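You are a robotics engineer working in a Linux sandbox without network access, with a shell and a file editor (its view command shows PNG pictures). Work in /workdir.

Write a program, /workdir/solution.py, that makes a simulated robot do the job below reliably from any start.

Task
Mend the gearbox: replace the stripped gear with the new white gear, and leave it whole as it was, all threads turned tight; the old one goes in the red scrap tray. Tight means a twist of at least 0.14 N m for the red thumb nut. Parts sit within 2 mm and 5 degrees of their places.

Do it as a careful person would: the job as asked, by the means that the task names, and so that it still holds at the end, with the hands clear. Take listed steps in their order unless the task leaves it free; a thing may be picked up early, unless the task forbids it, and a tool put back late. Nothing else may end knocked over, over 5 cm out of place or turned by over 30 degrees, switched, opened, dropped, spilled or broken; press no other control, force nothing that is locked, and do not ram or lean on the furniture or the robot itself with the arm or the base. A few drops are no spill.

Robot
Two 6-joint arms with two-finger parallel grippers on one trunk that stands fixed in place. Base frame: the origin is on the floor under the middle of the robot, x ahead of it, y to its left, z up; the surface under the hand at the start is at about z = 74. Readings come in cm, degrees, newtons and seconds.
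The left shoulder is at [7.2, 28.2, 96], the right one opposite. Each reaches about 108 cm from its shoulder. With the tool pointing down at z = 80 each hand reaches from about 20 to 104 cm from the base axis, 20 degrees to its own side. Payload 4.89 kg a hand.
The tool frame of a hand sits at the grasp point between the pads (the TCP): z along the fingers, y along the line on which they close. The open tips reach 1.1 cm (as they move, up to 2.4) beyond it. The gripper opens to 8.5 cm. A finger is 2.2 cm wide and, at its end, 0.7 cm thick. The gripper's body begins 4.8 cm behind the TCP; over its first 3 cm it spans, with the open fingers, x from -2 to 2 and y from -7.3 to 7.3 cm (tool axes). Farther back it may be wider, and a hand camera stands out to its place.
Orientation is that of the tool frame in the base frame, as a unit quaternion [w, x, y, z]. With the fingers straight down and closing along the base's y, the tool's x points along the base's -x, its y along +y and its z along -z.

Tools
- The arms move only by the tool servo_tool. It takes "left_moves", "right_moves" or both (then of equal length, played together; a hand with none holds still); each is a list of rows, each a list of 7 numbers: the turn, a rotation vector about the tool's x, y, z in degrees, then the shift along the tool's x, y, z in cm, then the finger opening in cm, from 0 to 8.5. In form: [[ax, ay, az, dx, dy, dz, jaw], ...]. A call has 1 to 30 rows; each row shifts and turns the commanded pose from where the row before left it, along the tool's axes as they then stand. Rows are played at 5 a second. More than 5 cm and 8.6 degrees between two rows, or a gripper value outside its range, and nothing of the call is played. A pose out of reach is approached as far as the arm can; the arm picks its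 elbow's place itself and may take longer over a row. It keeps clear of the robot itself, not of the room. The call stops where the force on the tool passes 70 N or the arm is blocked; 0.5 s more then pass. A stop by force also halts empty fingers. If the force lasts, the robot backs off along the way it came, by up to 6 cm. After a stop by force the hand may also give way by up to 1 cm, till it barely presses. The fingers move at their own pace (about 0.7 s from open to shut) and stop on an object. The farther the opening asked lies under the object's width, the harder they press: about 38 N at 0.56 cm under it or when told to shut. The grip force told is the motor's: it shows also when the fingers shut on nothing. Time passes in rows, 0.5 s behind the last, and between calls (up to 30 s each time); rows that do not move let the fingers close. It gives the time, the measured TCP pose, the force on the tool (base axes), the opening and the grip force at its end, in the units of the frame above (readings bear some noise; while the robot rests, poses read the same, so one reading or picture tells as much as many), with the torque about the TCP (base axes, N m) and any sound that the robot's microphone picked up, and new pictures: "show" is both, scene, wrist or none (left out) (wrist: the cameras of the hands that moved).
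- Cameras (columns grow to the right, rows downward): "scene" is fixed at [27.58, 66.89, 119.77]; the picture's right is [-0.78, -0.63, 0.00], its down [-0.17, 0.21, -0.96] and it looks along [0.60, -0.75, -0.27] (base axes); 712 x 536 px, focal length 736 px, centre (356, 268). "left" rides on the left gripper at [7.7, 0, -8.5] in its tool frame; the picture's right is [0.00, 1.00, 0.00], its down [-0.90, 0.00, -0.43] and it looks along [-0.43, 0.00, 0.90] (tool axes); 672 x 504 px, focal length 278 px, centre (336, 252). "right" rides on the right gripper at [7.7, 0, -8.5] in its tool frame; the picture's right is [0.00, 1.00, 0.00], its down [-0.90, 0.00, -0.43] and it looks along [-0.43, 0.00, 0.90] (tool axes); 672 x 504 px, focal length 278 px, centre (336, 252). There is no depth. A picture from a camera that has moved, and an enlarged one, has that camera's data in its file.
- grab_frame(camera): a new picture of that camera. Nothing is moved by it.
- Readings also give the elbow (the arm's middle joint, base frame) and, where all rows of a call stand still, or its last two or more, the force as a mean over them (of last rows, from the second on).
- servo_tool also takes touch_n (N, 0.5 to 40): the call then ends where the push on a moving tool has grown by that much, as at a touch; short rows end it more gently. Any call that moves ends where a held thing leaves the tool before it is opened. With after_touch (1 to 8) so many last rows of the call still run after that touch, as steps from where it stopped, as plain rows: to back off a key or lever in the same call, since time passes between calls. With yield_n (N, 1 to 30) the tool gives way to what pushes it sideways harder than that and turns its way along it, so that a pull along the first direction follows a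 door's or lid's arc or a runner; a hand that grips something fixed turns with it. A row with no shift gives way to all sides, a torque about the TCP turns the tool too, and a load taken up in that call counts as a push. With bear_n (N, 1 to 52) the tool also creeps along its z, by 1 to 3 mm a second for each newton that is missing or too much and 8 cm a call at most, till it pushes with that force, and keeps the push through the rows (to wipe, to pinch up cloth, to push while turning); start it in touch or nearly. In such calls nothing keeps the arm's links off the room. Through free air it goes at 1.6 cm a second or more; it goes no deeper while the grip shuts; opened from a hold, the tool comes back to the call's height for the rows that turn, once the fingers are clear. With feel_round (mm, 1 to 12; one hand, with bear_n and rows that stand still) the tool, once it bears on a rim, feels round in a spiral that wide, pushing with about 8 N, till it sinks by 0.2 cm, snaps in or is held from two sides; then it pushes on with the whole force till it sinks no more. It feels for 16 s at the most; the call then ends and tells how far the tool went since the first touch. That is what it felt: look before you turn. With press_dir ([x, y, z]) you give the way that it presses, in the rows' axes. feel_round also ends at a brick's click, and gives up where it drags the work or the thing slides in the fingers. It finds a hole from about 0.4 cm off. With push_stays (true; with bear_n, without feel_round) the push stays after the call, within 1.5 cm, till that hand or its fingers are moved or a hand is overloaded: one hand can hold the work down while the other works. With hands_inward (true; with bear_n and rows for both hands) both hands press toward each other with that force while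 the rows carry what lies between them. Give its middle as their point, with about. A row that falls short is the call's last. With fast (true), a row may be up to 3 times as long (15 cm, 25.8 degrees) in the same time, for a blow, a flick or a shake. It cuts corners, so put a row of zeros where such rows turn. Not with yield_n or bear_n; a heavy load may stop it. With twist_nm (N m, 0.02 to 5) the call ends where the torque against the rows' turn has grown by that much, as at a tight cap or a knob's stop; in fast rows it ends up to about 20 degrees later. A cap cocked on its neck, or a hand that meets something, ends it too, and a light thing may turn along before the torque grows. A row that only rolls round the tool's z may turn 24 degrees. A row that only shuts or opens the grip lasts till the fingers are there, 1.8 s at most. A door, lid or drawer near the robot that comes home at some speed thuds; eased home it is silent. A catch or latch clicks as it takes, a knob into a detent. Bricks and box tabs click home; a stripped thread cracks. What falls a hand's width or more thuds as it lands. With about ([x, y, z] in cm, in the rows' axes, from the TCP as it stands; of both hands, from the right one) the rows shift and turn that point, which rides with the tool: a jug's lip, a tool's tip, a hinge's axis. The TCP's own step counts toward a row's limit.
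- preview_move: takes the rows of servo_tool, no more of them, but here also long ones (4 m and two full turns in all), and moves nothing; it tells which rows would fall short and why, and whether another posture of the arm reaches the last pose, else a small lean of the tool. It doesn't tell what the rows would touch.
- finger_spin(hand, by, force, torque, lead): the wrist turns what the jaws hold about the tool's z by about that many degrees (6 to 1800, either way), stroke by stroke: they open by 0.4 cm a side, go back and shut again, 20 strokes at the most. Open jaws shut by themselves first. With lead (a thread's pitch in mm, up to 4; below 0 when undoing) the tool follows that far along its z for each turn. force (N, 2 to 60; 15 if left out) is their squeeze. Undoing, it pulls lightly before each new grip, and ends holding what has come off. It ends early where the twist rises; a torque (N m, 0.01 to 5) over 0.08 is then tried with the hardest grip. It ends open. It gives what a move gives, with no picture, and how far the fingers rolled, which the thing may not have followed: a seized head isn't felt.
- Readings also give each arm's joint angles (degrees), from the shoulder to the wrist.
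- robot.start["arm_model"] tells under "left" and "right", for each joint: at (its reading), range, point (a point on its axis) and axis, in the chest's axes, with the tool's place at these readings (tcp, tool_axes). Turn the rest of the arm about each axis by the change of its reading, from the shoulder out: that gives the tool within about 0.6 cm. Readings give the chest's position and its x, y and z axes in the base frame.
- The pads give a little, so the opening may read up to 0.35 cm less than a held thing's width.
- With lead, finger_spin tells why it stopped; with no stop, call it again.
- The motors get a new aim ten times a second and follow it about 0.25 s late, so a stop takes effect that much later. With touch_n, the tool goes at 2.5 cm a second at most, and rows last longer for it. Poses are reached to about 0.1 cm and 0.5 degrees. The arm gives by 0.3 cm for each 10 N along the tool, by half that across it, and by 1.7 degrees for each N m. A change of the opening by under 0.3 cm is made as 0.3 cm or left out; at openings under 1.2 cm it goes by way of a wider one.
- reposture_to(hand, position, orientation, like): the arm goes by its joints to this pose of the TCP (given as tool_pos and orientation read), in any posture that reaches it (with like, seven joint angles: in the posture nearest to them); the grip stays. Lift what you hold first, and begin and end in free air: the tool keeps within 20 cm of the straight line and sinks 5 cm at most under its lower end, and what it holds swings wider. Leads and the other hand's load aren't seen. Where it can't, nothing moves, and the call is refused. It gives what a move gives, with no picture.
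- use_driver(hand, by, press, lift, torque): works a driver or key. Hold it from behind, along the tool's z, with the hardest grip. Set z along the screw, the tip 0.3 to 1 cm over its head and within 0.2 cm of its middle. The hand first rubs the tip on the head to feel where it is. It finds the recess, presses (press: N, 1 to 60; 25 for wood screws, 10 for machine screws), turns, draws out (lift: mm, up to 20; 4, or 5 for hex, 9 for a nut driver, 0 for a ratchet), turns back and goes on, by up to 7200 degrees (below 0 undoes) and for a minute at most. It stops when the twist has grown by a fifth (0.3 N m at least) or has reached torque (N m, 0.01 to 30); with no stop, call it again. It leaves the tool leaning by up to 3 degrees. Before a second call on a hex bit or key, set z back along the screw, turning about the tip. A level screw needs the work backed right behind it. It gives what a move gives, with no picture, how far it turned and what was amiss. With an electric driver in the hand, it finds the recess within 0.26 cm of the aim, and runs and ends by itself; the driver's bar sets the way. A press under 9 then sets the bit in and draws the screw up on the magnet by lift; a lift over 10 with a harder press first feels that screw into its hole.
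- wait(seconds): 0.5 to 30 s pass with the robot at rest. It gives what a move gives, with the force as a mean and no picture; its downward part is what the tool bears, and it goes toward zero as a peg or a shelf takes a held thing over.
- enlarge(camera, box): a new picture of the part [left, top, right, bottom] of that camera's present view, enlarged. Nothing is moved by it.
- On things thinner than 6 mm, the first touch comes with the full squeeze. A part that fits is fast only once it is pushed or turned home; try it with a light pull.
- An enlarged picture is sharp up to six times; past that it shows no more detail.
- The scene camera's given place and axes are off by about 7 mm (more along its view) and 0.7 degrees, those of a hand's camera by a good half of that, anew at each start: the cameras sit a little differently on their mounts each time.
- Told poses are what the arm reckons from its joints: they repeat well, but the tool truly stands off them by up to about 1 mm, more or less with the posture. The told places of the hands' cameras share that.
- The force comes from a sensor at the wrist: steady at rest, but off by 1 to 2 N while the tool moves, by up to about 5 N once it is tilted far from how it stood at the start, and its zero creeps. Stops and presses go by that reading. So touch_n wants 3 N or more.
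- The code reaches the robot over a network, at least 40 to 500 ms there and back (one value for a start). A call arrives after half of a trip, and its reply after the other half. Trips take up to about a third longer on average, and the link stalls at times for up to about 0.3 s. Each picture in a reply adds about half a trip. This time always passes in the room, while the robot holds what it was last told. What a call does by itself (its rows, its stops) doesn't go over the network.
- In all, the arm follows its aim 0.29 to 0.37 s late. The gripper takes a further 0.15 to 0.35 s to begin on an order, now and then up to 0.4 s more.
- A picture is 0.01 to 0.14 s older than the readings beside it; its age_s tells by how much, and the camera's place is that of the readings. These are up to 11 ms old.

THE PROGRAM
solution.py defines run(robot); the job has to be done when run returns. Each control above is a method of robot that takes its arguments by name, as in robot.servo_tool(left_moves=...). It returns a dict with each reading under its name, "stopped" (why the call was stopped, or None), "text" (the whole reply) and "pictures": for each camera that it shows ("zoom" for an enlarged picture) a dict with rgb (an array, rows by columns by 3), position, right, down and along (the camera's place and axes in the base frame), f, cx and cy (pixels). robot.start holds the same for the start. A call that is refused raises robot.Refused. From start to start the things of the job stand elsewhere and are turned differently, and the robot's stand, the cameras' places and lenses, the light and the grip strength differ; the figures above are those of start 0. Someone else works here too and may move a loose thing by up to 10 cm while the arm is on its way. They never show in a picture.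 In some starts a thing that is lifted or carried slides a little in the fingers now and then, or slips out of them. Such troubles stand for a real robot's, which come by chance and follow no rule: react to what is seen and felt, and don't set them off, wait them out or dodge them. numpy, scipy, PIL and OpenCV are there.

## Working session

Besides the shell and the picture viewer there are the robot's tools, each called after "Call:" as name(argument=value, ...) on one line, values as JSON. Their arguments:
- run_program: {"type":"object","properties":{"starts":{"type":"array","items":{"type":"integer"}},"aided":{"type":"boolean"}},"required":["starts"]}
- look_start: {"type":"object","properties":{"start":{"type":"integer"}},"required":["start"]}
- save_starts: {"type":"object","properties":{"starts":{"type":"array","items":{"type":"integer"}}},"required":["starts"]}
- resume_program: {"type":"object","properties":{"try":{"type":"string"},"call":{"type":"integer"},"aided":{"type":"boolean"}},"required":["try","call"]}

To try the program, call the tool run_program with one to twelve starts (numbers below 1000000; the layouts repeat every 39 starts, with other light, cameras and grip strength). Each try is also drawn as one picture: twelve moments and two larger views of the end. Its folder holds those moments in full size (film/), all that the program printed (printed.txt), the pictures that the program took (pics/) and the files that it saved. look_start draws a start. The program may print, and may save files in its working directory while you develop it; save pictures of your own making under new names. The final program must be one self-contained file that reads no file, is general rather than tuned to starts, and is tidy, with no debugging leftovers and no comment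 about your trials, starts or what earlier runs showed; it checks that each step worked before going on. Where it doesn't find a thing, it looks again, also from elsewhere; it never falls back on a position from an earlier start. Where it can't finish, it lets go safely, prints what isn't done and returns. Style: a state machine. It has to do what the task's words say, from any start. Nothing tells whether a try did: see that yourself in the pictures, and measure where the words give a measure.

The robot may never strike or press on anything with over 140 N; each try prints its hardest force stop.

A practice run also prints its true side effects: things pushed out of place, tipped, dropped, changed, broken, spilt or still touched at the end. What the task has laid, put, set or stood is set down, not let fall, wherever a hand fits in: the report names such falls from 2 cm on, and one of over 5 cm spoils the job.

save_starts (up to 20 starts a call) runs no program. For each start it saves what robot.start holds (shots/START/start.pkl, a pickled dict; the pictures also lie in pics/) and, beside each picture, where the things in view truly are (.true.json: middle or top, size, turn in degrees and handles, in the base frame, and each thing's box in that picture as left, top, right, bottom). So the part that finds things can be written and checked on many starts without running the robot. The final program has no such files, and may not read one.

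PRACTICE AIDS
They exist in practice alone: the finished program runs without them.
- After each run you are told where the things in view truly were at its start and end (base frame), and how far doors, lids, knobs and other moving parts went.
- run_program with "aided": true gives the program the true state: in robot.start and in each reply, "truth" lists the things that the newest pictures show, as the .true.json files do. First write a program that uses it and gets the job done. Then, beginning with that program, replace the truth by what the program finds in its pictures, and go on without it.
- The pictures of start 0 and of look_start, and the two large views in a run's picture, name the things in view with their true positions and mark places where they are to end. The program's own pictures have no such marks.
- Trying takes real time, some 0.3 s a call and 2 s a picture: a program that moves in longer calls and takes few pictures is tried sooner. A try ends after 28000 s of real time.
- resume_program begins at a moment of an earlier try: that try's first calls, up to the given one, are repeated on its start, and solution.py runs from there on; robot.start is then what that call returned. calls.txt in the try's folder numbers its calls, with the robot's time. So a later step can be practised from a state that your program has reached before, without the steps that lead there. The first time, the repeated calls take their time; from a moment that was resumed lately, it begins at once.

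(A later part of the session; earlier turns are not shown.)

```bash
            arm = self.arm if self.arm.load else self.nearest_arm(thing.pose)
            for yaw in (0, 110, -110):
                yield arm, arm.within_reach(pose((*thing.pose[:2, 3], self.table_z + 20), yaw) @ pose((3, 0, 0)))
        for lookout, arm in itertools.product(LOOKOUTS, arms):
            yield arm, self.station(arm, *lookout)

    def find(self, thing):
        if self.look_around(thing):
            return
        for arm, hand in self.lookouts(thing):
            self.use(arm)
            self.travel(hand)
            if self.look_around(thing):
                return
        raise Trouble(f"the {thing.name} was not found")

    def still_there(self, part):
        if part.mounted:
            self.locate_box(part)
        return self.confirm(part) if part.mounted else self.recognise(part, part.pose)

    def locate_box(self, near):
        """Renew the pose of the box, which stands loose, from a look at it around a part's seat."""
        shape, held = self.assembly(), self.arm.load
        blockers = [(held.shape, self.arm.hand @ self.arm.grip)] if held else []
        for doubt in (0.15, 0.8):
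            view = self.arm.view(self.seat_of(near)[:3, 3] - 3 * self.arm.hand[:3, 0], 7 + 3 * doubt, blockers)
            frame, score = fit(view, shape, self.box.pose, [doubt, doubt, 0.1, 0, 0, 4 * doubt])
            if score > 0.5:
                self.move_box(frame)
                return True
        return False

    def move_box(self, frame):
        for part in self.parts:
            if part.mounted:
                part.pose = frame @ (part.seat if part.pose is None else inverse(self.box.pose) @ part.pose)
        self.box.pose = frame

    def measure_grip(self):
        """See how the part sits in the fingers; returns whether it was recognised there."""
        arm, shape = self.arm, self.part.shape
        guess = arm.hand @ arm.grip
        view = arm.view(apply(guess, shape.middle), shape.radius + 1.0)
        roll = {0: 1, 30: 10}.get(shape.period, 1.5)
        results = [fit(view, shape, guess, [doubt, doubt / 3, doubt, 5 * doubt, 30 * doubt, roll], arm.hand[:3, :3])
                   for doubt in (0.2, 0.6)]
        frame, score = results[1] if results[1][1] > results[0][1] + 0.03 else results[0]
        arm.grip = self.squared(inverse(arm.hand) @ frame if score > 0.5 else arm.grip)
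        self.part.pose = arm.hand @ arm.grip
        return score > 0.5

    def note_free_table(self):
        """Note the places in sight in front of the box, and all edges, as of things that lie there."""
        self.travel(self.arm.within_reach(pose(self.box.pose[:3, 3] + 14 * self.front + UP * 30)))
        view = self.arm.view(blockers=self.others(None))
        foot = self.box.pose[:3, 3] - UP * BOARD_THICKNESS
        spots = np.array([foot + out * self.front + along * self.box.pose[:3, 0]
                          for out in range(13, 28) for along in range(-24, 25)])
        edges = view.on_plane(view.edges[view.edge_strengths > 0.09], self.table_z)
        self.spots, self.clutter = spots[view.shows(spots)], edges[view.shows(edges)]

    # States: getting ready

    def find_gearbox(self):
        shape = closed_box_shape()
        self.use(self.arms[self.attempts % 2])
        for lookout in LOOKOUTS:
            self.travel(self.station(self.arm, *lookout))
            z = self.table_z + BOARD_THICKNESS + SEAT_Z["cover"] + shape.middle[2]
            options = search(self.arm.view(), shape, [z], lambda middles: np.abs(middles[:, 1]) < 45)
            for guess in distinct(shape, options, 3, 3.0, 90):
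                view = self.arm.view(guess[:3, 3], shape.radius)
                frame, score = fit(view, shape, guess, [0.4, 0.4, 0.6, 0.5, 0.5, 2])
                if score > 0.5 and view.colour_share(shape, frame) > 0.9:
                    self.move_box(pose(frame[:3, 3] - UP * SEAT_Z["cover"], yaw_of(frame)))
                    return self.calibrate
        raise Trouble("the gearbox was not found")

    def calibrate(self):
        """Each hand sights the nut on its side from all round, to learn how its camera sits."""
        for arm in self.arms:
            self.use(arm)
            nut = min(self.nuts, key=lambda nut: np.linalg.norm(nut.pose[:3, 3] - arm.shoulder))
            top, sightings = apply(nut.pose, UP * NUT.height), []
            for yaw, lean, place in SIGHTING_POSES:
                self.travel(arm.within_reach(pose(top, turn=lean) @ pose(yaw=yaw) @ pose(place)))
                doubt = 0.5 if len(sightings) < 5 else 0.2
                view = arm.view(top, NUT.radius + 4 * doubt)
                frame, score = fit(view, NUT, pose(top - UP * NUT.height), [doubt, doubt, doubt, 1, 1, 10])
                if score > 0.5:
                    sightings.append((arm.hand, view.told, apply(inverse(view.camera) @ frame, UP * NUT.height)))
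                    top = arm.calibrate(sightings, top)
            if len(sightings) < len(SIGHTING_POSES) - 1:
                raise Trouble(f"the {arm.side} camera did not get enough sightings of the {nut.name}")
            self.move_box(shifted(self.box.pose, top - apply(nut.pose, UP * NUT.height)))
            if not self.locate_box(nut):
                raise Trouble("the gearbox was not recognised")
        return self.survey_table

    def survey_table(self):
        self.note_free_table()
        self.find(self.tray)
        self.find(self.white)
        self.ready, self.attempts = True, 0
        return self.approach

    # States: taking a part

    def locate(self):
        """Look for a part that is not where, or not as, it was believed to be."""
        if not (self.part.mounted and self.confirm(self.part)):
            self.part.mounted = False
            self.find(self.part)
        return self.approach

    def approach(self):
        """Hover over the part and see that it still lies as the hand means to take it."""
        def cost(arm):
            grasp = plans[arm]
            direct = self.can_deliver(arm, inverse(grasp.hand) @ part.pose, grasp.width)
            return grasp.cost - 10 * direct - 0.5 * arm.spare_reach(grasp.hand) - 1.5 * (arm is self.arm)

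        part, self.plan = self.part, None
        for _ in range(5):
            plans = {arm: grasp for arm in self.arms if (grasp := self.plan_grasp(arm, part))}
            if not plans:
                if self.destination == "tray" and self.in_tray(part):
                    return self.next_part
                raise Trouble(f"no hand can get at the {part.name}")
            self.use(min(plans, key=cost))
            meant = self.plan = plans[self.arm]
            self.travel(meant.hand @ pose(UP * (HOVER - 1 if part.mounted else HOVER)), meant.width + SLACK)
            if not self.still_there(part):
                raise Trouble(f"the {part.name} was not seen where it had been")
            if self.destination == "seat" and self.seated(part, part.thread):
                return self.check
            self.plan = self.plan_grasp(self.arm, part)
            if self.plan and not COVER.differs(self.plan.hand, meant.hand, 1.0, 16):
                return self.unscrew if part.thread and part.mounted else self.grasp
        raise Trouble(f"the {part.name} could not be approached")

    def grasp(self):
        self.descend(self.plan.hand, self.plan.width + SLACK)
        self.arm.take(self.part, self.plan.width)
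        return self.lift

    def wound(self, nut, roll):
        """The pose for gripping a nut on its stud with the wrist rolled by so much."""
        hand = pose(nut.pose[:3, 3]) @ nut.proper.hand
        return hand @ pose(yaw=roll - self.arm.wrist_roll(hand))

    def unscrew(self):
        """Undo a nut stroke by stroke, and pull lightly at the last one to feel that it is off."""
        arm, nut = self.arm, self.part
        start, loose, rise = self.wound(nut, -STROKE / 2), nut.width + SLACK, UP * PITCH * STROKE / 360
        self.descend(start, loose)
        idle_force = arm.force[2]
        while nut.turns_on + 0.3 > STROKE / 360:
            end = start @ pose(yaw=STROKE)
            higher = shifted(end, rise)
            arm.take(nut, nut.width)
            arm.play(arm.rolling(start, STROKE, SHUT) + arm.pause(end, SHUT, 1) + arm.pause(end, loose, 1)
                     + arm.pause(higher, loose, 1) + arm.rolling(higher, -STROKE, loose))
            arm.load, start, nut.pose = None, shifted(start, rise), shifted(nut.pose, rise)
            nut.turns_on = max(0.0, nut.turns_on - STROKE / 360)
        arm.take(nut, nut.width)
        pulled = start @ pose(UP * 0.12)
        tested = pulled @ pose(UP * 0.3, STROKE)
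        arm.play([(pulled, SHUT)] + arm.rolling(pulled, STROKE, SHUT) + arm.pause(tested, SHUT, 6))
        nut.turns_on = 0.0
        if arm.force[2] < idle_force - 1.5:
            arm.move(start @ pose(UP * 0.05, STROKE), step=0.15)
            raise Trouble(f"the {nut.name} still holds on its thread")
        return self.lift

    def lift(self):
        """Draw the part out gently, so that nothing comes along with it."""
        arm, part, start = self.arm, self.part, self.arm.aim
        way = self.box.pose[2, 3] + part.tip_z + 0.6 - part.pose[2, 3] if part.mounted else 2.0
        goal = start @ pose(UP * way)
        for _ in range(3):
            if not arm.move(goal, step=0.3, touch_n=4.5):
                part.mounted = False
                arm.move(arm.raised(goal, self.clear_z), step=2.5)
                return self.carry
        arm.move(start, step=0.2, touch_n=8)
        arm.release()
        raise Trouble(f"the {part.name} is stuck")

    # States: putting a part

    def carry(self):
        """Deliver the part, or set it on the table for a better grip or for the other hand."""
        arm = self.arm
        if not self.measure_grip() or self.destination == "table" or not self.can_deliver(arm, arm.grip, arm.width):
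            return self.park
        return self.scrap if self.destination == "tray" else self.insert

    def park(self):
        for _ in range(2):
            spot, hand = self.plan_parking(self.arm, self.part)
            grip = self.arm.grip
            self.travel(shifted(hand, UP * 3))
            self.measure_grip()
            if not self.part.shape.differs(grip, self.arm.grip, 0.3, 4):
                break
        self.spots = self.spots[np.linalg.norm(self.spots - spot, axis=1) > 1.5]
        self.set_down(hand)
        return self.check

    def scrap(self):
        for _ in range(4):
            hand, believed = self.plan_scrapping(self.arm), self.tray.pose
            self.travel(shifted(hand, UP * 4))
            if not self.confirm(self.tray):
                self.find(self.tray)
                return self.retry(self.carry)
            if not self.tray.shape.differs(self.tray.pose, believed, 0.7, 10):
                break
        self.set_down(hand)
        return self.check

    def insert(self):
        """Lower the part over its pin; feel for the bore and for a gap between the teeth."""
        arm, part = self.arm, self.part
        over = arm.raised(arm.holding(self.seat_of(part)), self.clear_z)
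        self.travel(shifted(over, 5 * self.front))
        if not self.locate_box(part) or not self.measure_grip():
            raise Trouble(f"the {part.name} and the gearbox were not both recognised")
        rest = self.seat_of(part) @ pose(UP * part.thread)
        entry = self.box.pose[2, 3] + part.tip_z - rest[2, 3]
        arm.move(arm.holding(rest @ pose(UP * (self.clear_z - rest[2, 3]))))
        gap, yaw, probes = entry + 0.4, 0.0, list(PROBES)
        shift = probes.pop(0)
        while probes and yaw < 40 and tilt_of(arm.grip) < 20:
            arm.move(arm.holding(rest @ pose((*shift, gap + 0.3), yaw)), step=1)
            before = np.inf
            while 0.2 < gap < before - 0.12:
                arm.move(arm.holding(rest @ pose((*shift, -0.12), yaw)), step=0.2, touch_n=6)
                before, gap = gap, (inverse(rest) @ arm.hand @ arm.grip)[2, 3]
            if gap <= 0.2:
                part.mounted = True
                self.let_go()
                return self.check
            self.measure_grip()
            gap = (inverse(rest) @ arm.hand @ arm.grip)[2, 3]
            if gap > entry - 0.4 or part.shape is COVER:
                shift = probes.pop(0)
            else:
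                yaw += 4.0
        arm.move(arm.raised(arm.aim, self.clear_z), step=0.3)
        raise Trouble(f"the {part.name} did not go home")

    def check(self):
        """See where the part has come to lie; take it again if that is not where it belongs."""
        part = self.part
        if not self.still_there(part):
            self.locate()
        if self.destination == "tray" and self.in_tray(part) and self.confirm(self.tray):
            return self.next_part
        if self.destination == "table" and part.pose[2, 3] < self.table_z + 1 and tilt_of(part.pose) < 25:
            return self.next_part
        if self.destination == "seat" and self.seated(part, part.thread):
            return self.tighten if part.thread else self.next_part
        return self.retry(self.approach)

    def tighten(self):
        """Run the nut down stroke by stroke till it is snug, turn it tight, and see that it is down."""
        arm, nut = self.arm, self.part
        start, loose, twist = self.wound(nut, STROKE / 2), nut.width + SLACK, 0.0
        home = self.seat_of(nut) @ nut.proper.hand
        self.descend(start, loose)
        for _ in range(12):
            pushed = start @ pose(UP * -0.12)
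            arm.take(nut, nut.width)
            pace = 24 if nut.turns_on + 1.5 < nut.thread / PITCH else 12
            snug = arm.play([(pushed, SHUT)] + arm.rolling(pushed, -STROKE, SHUT, pace), twist_nm=0.12)
            nut.turns_on += (STROKE / 2 - arm.wrist_roll(arm.aim)) / 360
            start = shifted(start, UP * max(home[2, 3] - start[2, 3], -PITCH * STROKE / 360))
            arm.release()
            arm.move(start, loose)
            if snug and (twist := self.torque_up(nut, start)) > TIGHT + 0.04:
                break
        arm.move(home @ pose(UP * (HOVER - 1)), step=1.5)
        nut.pose = self.seat_of(nut)
        if twist <= TIGHT + 0.04 or not self.still_there(nut) or not self.seated(nut):
            nut.turns_on = 0.0
            self.agenda.insert(0, (nut, "table"))
            raise Trouble(f"the {nut.name} did not go down tight on the cover")
        print(f"The {nut.name} is tight at {twist:.2f} N m.")
        return self.next_part

    def torque_up(self, nut, start):
        """Turn a snug nut on in small steps up to the twist aimed at; returns the most that it bore."""
        arm = self.arm
        idle, twists, most = arm.mean_twist(6), [0.0], 0.0
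        arm.take(nut, nut.width)
        while most < AIMED_TWIST and len(twists) < 20:
            arm.move(arm.aim @ pose(yaw=-6))
            twists.append(arm.twist - idle)
            most = max(most, np.mean(twists[-2:]))
        arm.release()
        arm.move(start)
        return most

    # States: ending

    def next_part(self):
        self.agenda.pop(0)
        self.attempts, self.failed_hands = 0, []
        return self.approach if self.agenda else self.inspect

    def inspect(self):
        """See that the stripped gear still lies in the tray."""
        arm, hand = next(self.lookouts(self.tray))
        self.use(arm)
        self.travel(hand)
        for thing in (self.tray, self.stripped):
            if not self.confirm(thing):
                self.find(thing)
        if self.in_tray(self.stripped):
            return self.finish
        self.agenda.append((self.stripped, "tray"))
        return self.retry(self.approach)

    def finish(self):
        for arm in self.arms:
            self.rest(arm)
        print("The gearbox is mended, and the stripped gear lies in the scrap tray.")

    def give_up(self):
        steps = [f"the {part.name} to the {place}" for part, place in self.agenda] or ["the last look at the tray"]
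        print(f"Not done: {'; '.join(steps)}.")
        if self.arm.load:
            self.park()
        for arm in self.arms:
            self.rest(arm)


def run(robot):
    Job(robot).run()
E
cat > dev/t5.py <<'E'
# wide search rank + grasp feasibility on the drop data
src=open('/workdir/dev/t4.py').read(); exec(src[:src.index("if __name__")])
def restore(d):
    for t,P in zip((j.box,j.tray,*j.parts),d['poses']): t.pose=P
    for p,m in zip(j.parts,d['mounted']):
        p.mounted=m
        if not m and p is not j.white: p.pose=None
def wide(f):
    v,d,part,T=setup(f); restore(d); c=np.array(T['centre']); t0=time.time()
    o=search(v,part.shape,74+np.array([1.0,2.6,7.5,10.5]),lambda m:j.may_rest_at(part,m)); G=distinct(part.shape,o,8,3.0,181)
    e=[np.linalg.norm(v.project(apply(g,part.shape.middle))-v.project(c))/v.scale(c) for g in G]
    return f[14:-4],part.name[:5],next((k for k,x in enumerate(e) if x<0.8+0.2*part.shape.radius),-1),int(v.shows(c[None])[0]),T['tilt'],round(time.time()-t0),np.round(e[:3],1).tolist()
def plan(r):
    f,F,txt=r; d=pickle.load(open(f,'rb')); restore(d); part=j.parts[d['part']]; part.pose=F; t0=time.time(); out=[]
    for a in j.arms:
        g=j.plan_grasp(a,part); out.append('none' if g is None else f"c{g.cost:.0f} w{g.width} lean{tilt_of(g.hand):.0f} p{tilt_of(inverse(F)@g.hand):.0f}")
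    return f"{f[14:-7]} {part.name[:5]} {apply(inverse(j.box.pose)@F,part.shape.middle).round(1)} t{tilt_of(F):.0f} "+' | '.join(out)+f' {time.time()-t0:.0f}s'
if __name__=='__main__':
    res=[r for r in pickle.load(open('/tmp/t4.pkl','rb')) if r[2][:2]=='ok']
    with Pool(2) as P:
        if sys.argv[1]=='wide':
            out=P.map(wide,[r[0][:-5]+'w.pkl' for r in res][::int(sys.argv[2])],1); print(np.bincount([o[2]+1 for o in out]),max(o[5] for o in out))
            for o in out:
                if o[2]: print(o)
        else: open('/tmp/t5.txt','w').write('\n'.join(P.map(plan,list({r[0][:-7]:r for r in res}.values()),1))+'\n')
E
sed -i 's/^import itertools$/import collections\nimport itertools/' src/a_vision.py
export OMP_NUM_THREADS=1 OPENBLAS_NUM_THREADS=1; time python dev/t5.py plan; grep -v ' c[0-3] ' /tmp/t5.txt | cut -c1-120
```

```text
1/d01 thumb [ 7.2 -5.   1.1] t148 none | none 0s
1/d02 thumb [-15.8  -1.    1.3] t92 c68 w2.05 lean10 p90 | c75 w2.05 lean15 p80 0s
1/d04 green [-4.6 -6.3  1.4] t12 c30 w2.05 lean8 p20 | c30 w2.05 lean8 p20 0s
1/d06 strip [3.4 6.  0.9] t178 c102 w5.05 lean42 p140 | c102 w5.05 lean42 p140 0s
10/d01 thumb [8.2 1.6 9.4] t0 c23 w2.05 lean10 p10 | c13 w2.05 lean0 p0 1s
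10/d02 thumb [-6.4 12.1 -0.1] t90 c53 w2.05 lean20 p70 | c53 w2.05 lean20 p70 0s
10/d03 yello [-6.9 -5.5  1.7] t117 c81 w5.05 lean8 p110 | c81 w5.05 lean8 p110 0s
10/d08 green [-0.4  4.8  1.4] t146 c114 w5.05 lean4 p150 | c114 w5.05 lean4 p150 0s
10/d09 strip [-8.9 16.5 -0.3] t179 c103 w5.05 lean41 p140 | c103 w5.05 lean41 p140 0s
10/d10 white [ 2.3 13.8 -0.4] t180 c102 w5.05 lean40 p140 | c102 w5.05 lean40 p140 0s
10/d11 cover [-0.3  7.2  1.8] t30 c6 w4.85 lean30 p0 | c6 w4.85 lean30 p0 0s
12/d01 thumb [11.6 19.1 -0.5] t180 c126 w2.05 lean10 p170 | c126 w2.05 lean10 p170 3s
12/d02 thumb [-8.2  1.3  9.3] t0 c13 w2.05 lean0 p0 | c13 w2.05 lean0 p0 1s
12/d03 yello [-5.8 12.7  0.2] t126 c69 w5.05 lean39 p90 | c69 w5.05 lean39 p90 0s
12/d04 green [-12.9  -6.4   0.9] t179 c106 w5.05 lean40 p140 | c124 w5.05 lean11 p170 0s
12/d06 white [2.3 6.5 1.8] t22 c15 w2.05 lean13 p10 | c15 w2.05 lean13 p10 0s
12/d07 cover [-0.9  7.3  1.9] t161 c110 w4.85 lean34 p150 | c124 w4.85 lean21 p170 0s
14/d01 thumb [ 5.1 16.6 -0.5] t180 c126 w2.05 lean10 p170 | c126 w2.05 lean10 p170 2s
14/d02 thumb [-5.2 -7.4  1.2] t91 c77 w2.05 lean10 p100 | c77 w2.05 lean10 p100 0s
14/d03 yello [-4.9 -9.4  1.4] t125 c110 w5.05 lean11 p130 | c74 w5.05 lean36 p90 0s
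14/d06 white [-2.1 -8.6  1.3] t150 none | c118 w5.05 lean13 p160 0s
15/d01 thumb [ 6.1 13.3 -0.3] t51 c40 w2.05 lean31 p20 | c40 w2.05 lean31 p20 0s
15/d02 thumb [-8.9  1.1  9.8] t90 c53 w2.05 lean35 p60 | c53 w2.05 lean35 p60 0s
15/d04 yello [ -3.2 -10.1   1.4] t125 c75 w5.05 lean34 p100 | c88 w5.05 lean38 p90 0s
15/d05 green [-1.  -4.9  0.9] t176 c144 w5.05 lean4 p180 | c126 w5.05 lean14 p170 1s
15/d07 strip [2.3 6.6 0.8] t180 c105 w5.05 lean40 p140 | c105 w5.05 lean40 p140 0s
16/d01 thumb [7.7 2.  9.4] t0 c13 w2.05 lean0 p0 | c13 w2.05 lean0 p0 1s
16/d02 thumb [-8.1  2.   9.4] t0 c12 w2.05 lean0 p0 | c12 w2.05 lean0 p0 0s
16/d06 strip [  3.6 -10.2   0.8] t180 c106 w5.05 lean40 p140 | c106 w5.05 lean40 p140 0s
16/d07 cover [-0.   7.1  1.3] t170 none | none 0s
2/d01 thumb [10.2 13.4 -0.5] t180 c126 w2.05 lean10 p170 | c126 w2.05 lean10 p170 2s
2/d03 thumb [-8.   1.8  9.3] t0 c14 w2.05 lean0 p0 | c14 w2.05 lean0 p0 0s
2/d08 cover [-0.8  4.9  1.5] t15 none | none 0s
22/d02 thumb [25.  23.7 -0.5] t180 c126 w2.05 lean10 p170 | c126 w2.05 lean10 p170 1s
22/d03 thumb [-8.1  7.7  0.7] t180 c126 w2.05 lean10 p170 | c126 w2.05 lean10 p170 1s
22/d06 strip [3.1 5.1 1.2] t149 c115 w5.05 lean1 p150 | c115 w5.05 lean1 p150 0s
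22/d07 cover [0.3 5.6 2.3] t5 none | none 0s
3/d01 thumb [ 1.7 -9.3  1. ] t90 c83 w2.05 lean10 p100 | c69 w2.05 lean9 p90 0s
3/d02 thumb [-14.6   7.8   0.7] t180 c126 w2.05 lean10 p170 | c126 w2.05 lean10 p170 1s
3/d03 yello [-5.1 -6.5  1.7] t141 c98 w5.05 lean16 p130 | c123 w5.05 lean9 p150 0s
3/d07 white [ 6.4 -5.8  1.4] t13 c30 w2.05 lean7 p20 | c15 w2.05 lean3 p10 0s
3/d08 cover [-0.1 13.5 -0.5] t1 c81 w4.85 lean20 p20 | c81 w4.85 lean20 p20 0s
4/d01 thumb [22.7  2.4  1.2] t91 c70 w2.05 lean13 p90 | c70 w2.05 lean13 p90 0s
real	0m15.848s
user	0m30.179s
sys	0m0.216s
```

```bash
cd /workdir && export OMP_NUM_THREADS=1 OPENBLAS_NUM_THREADS=1; time python dev/t5.py wide 1
```

```text
[24 69  6  9  5  4  5  4  6] 4
('1/d02_aw', 'thumb', 3, 1, 90, 1, [9.3, 8.8, 9.4])
('1/d02_bw', 'thumb', 2, 1, 90, 1, [11.5, 10.0, 0.1])
('1/d06_aw', 'strip', -1, 1, 178, 3, [19.5, 20.1, 5.1])
('1/d06_bw', 'strip', 5, 1, 178, 3, [8.5, 15.2, 5.2])
('1/d07_aw', 'white', -1, 1, 29, 3, [18.2, 18.9, 18.3])
('1/d07_bw', 'white', 2, 1, 29, 3, [13.2, 16.0, 0.3])
('10/d02_aw', 'thumb', 7, 1, 90, 1, [16.7, 20.5, 20.8])
('10/d03_bw', 'yello', 2, 1, 117, 0, [21.7, 21.7, 0.1])
('10/d04_aw', 'green', -1, 1, 0, 0, [30.2, 30.2, 1.9])
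('10/d09_bw', 'strip', 7, 1, 180, 3, [15.2, 17.6, 19.8])
('10/d10_aw', 'white', -1, 1, 180, 3, [26.4, 26.8, 26.4])
('10/d10_bw', 'white', 6, 1, 180, 3, [11.1, 6.8, 19.5])
('12/d02_aw', 'thumb', 7, 1, 0, 1, [7.8, 10.1, 11.1])
('12/d02_bw', 'thumb', 5, 1, 0, 1, [4.8, 7.5, 9.5])
('12/d03_aw', 'yello', 1, 1, 125, 0, [17.1, 0.4, 16.5])
('12/d04_aw', 'green', 6, 0, 180, 0, [15.7, 15.8, 1.3])
('12/d05_aw', 'strip', -1, 1, 27, 3, [22.9, 6.6, 7.8])
('12/d05_bw', 'strip', -1, 1, 27, 3, [8.6, 5.8, 6.7])
('12/d06_aw', 'white', -1, 1, 22, 3, [18.7, 19.0, 19.7])
('12/d06_bw', 'white', 5, 1, 22, 3, [13.0, 18.1, 15.9])
('12/d07_aw', 'cover', 2, 1, 161, 3, [26.9, 25.8, 0.1])
('14/d01_aw', 'thumb', 3, 1, 180, 1, [23.1, 29.3, 27.6])
('14/d02_bw', 'thumb', 4, 1, 90, 1, [9.8, 9.6, 9.4])
('14/d05_aw', 'strip', -1, 1, 22, 3, [7.3, 7.3, 10.7])
('14/d05_bw', 'strip', -1, 1, 22, 3, [6.8, 18.7, 8.8])
('14/d06_aw', 'white', 7, 1, 150, 3, [10.2, 13.2, 11.8])
('14/d06_bw', 'white', -1, 1, 150, 3, [15.7, 16.3, 15.5])
('15/d01_aw', 'thumb', 2, 1, 50, 1, [24.5, 24.1, 0.1])
('15/d04_bw', 'yello', 2, 1, 125, 1, [8.0, 6.8, 0.1])
('15/d06_aw', 'strip', -1, 1, 0, 3, [17.9, 15.6, 13.4])
('15/d06_bw', 'strip', 5, 1, 0, 3, [5.7, 16.0, 7.0])
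('15/d07_aw', 'strip', -1, 1, 180, 3, [3.6, 3.6, 4.8])
('15/d07_bw', 'strip', 7, 1, 180, 2, [6.8, 3.0, 2.8])
('15/d08_aw', 'white', -1, 1, 36, 3, [15.8, 16.5, 15.6])
('15/d09_bw', 'cover', 2, 1, 0, 3, [16.1, 15.8, 0.1])
('16/d02_aw', 'thumb', 3, 1, 0, 1, [5.4, 11.3, 10.2])
('16/d02_bw', 'thumb', 3, 1, 0, 1, [5.2, 7.4, 9.1])
('16/d06_aw', 'strip', -1, 1, 180, 3, [10.0, 14.7, 12.3])
('16/d06_bw', 'strip', -1, 1, 180, 3, [9.3, 6.4, 6.5])
('16/d07_aw', 'cover', 1, 1, 170, 3, [27.6, 0.2, 26.8])
('2/d02_aw', 'thumb', 1, 1, 0, 1, [18.2, 0.1, 19.6])
('2/d02_bw', 'thumb', 4, 1, 0, 1, [20.5, 22.9, 22.2])
('2/d03_aw', 'thumb', 1, 1, 0, 1, [5.5, 0.2, 11.7])
('2/d03_bw', 'thumb', 1, 1, 0, 1, [5.0, 0.3, 7.1])
('2/d04_aw', 'yello', 1, 1, 0, 1, [2.1, 0.1, 13.8])
('22/d02_aw', 'thumb', -1, 1, 180, 1, [44.1, 40.3, 39.8])
('22/d03_bw', 'thumb', 6, 1, 180, 1, [20.9, 16.0, 21.6])
('22/d06_aw', 'strip', -1, 1, 149, 4, [18.9, 5.4, 18.4])
('22/d06_bw', 'strip', 5, 1, 149, 2, [6.2, 8.7, 5.5])
('3/d02_aw', 'thumb', 2, 1, 180, 1, [16.2, 12.7, 0.2])
('3/d03_aw', 'yello', -1, 1, 141, 0, [2.4, 3.0, 3.2])
('3/d03_bw', 'yello', 3, 1, 141, 1, [13.3, 2.9, 5.2])
('3/d04_aw', 'green', 2, 1, 26, 1, [16.6, 16.6, 0.1])
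('3/d05_aw', 'strip', -1, 1, 0, 3, [21.8, 20.8, 5.9])
('3/d05_bw', 'strip', -1, 1, 0, 3, [5.6, 6.6, 8.8])
('3/d06_bw', 'strip', 6, 1, 14, 2, [20.0, 20.0, 20.0])
('3/d07_aw', 'white', -1, 1, 13, 3, [14.9, 12.0, 12.2])
('3/d07_bw', 'white', -1, 1, 13, 3, [19.0, 18.3, 27.5])
('3/d08_aw', 'cover', -1, 1, 0, 3, [23.7, 23.1, 24.2])
('3/d09_aw', 'cover', -1, 1, 10, 3, [14.2, 14.0, 13.8])
('3/d09_bw', 'cover', 7, 1, 10, 3, [14.4, 14.1, 13.6])
('4/d02_aw', 'thumb', 4, 1, 0, 1, [20.9, 15.4, 16.6])
('4/d02_bw', 'thumb', 4, 1, 0, 1, [21.8, 22.7, 17.5])
real	1m47.710s
user	3m31.770s
sys	0m1.056s
```

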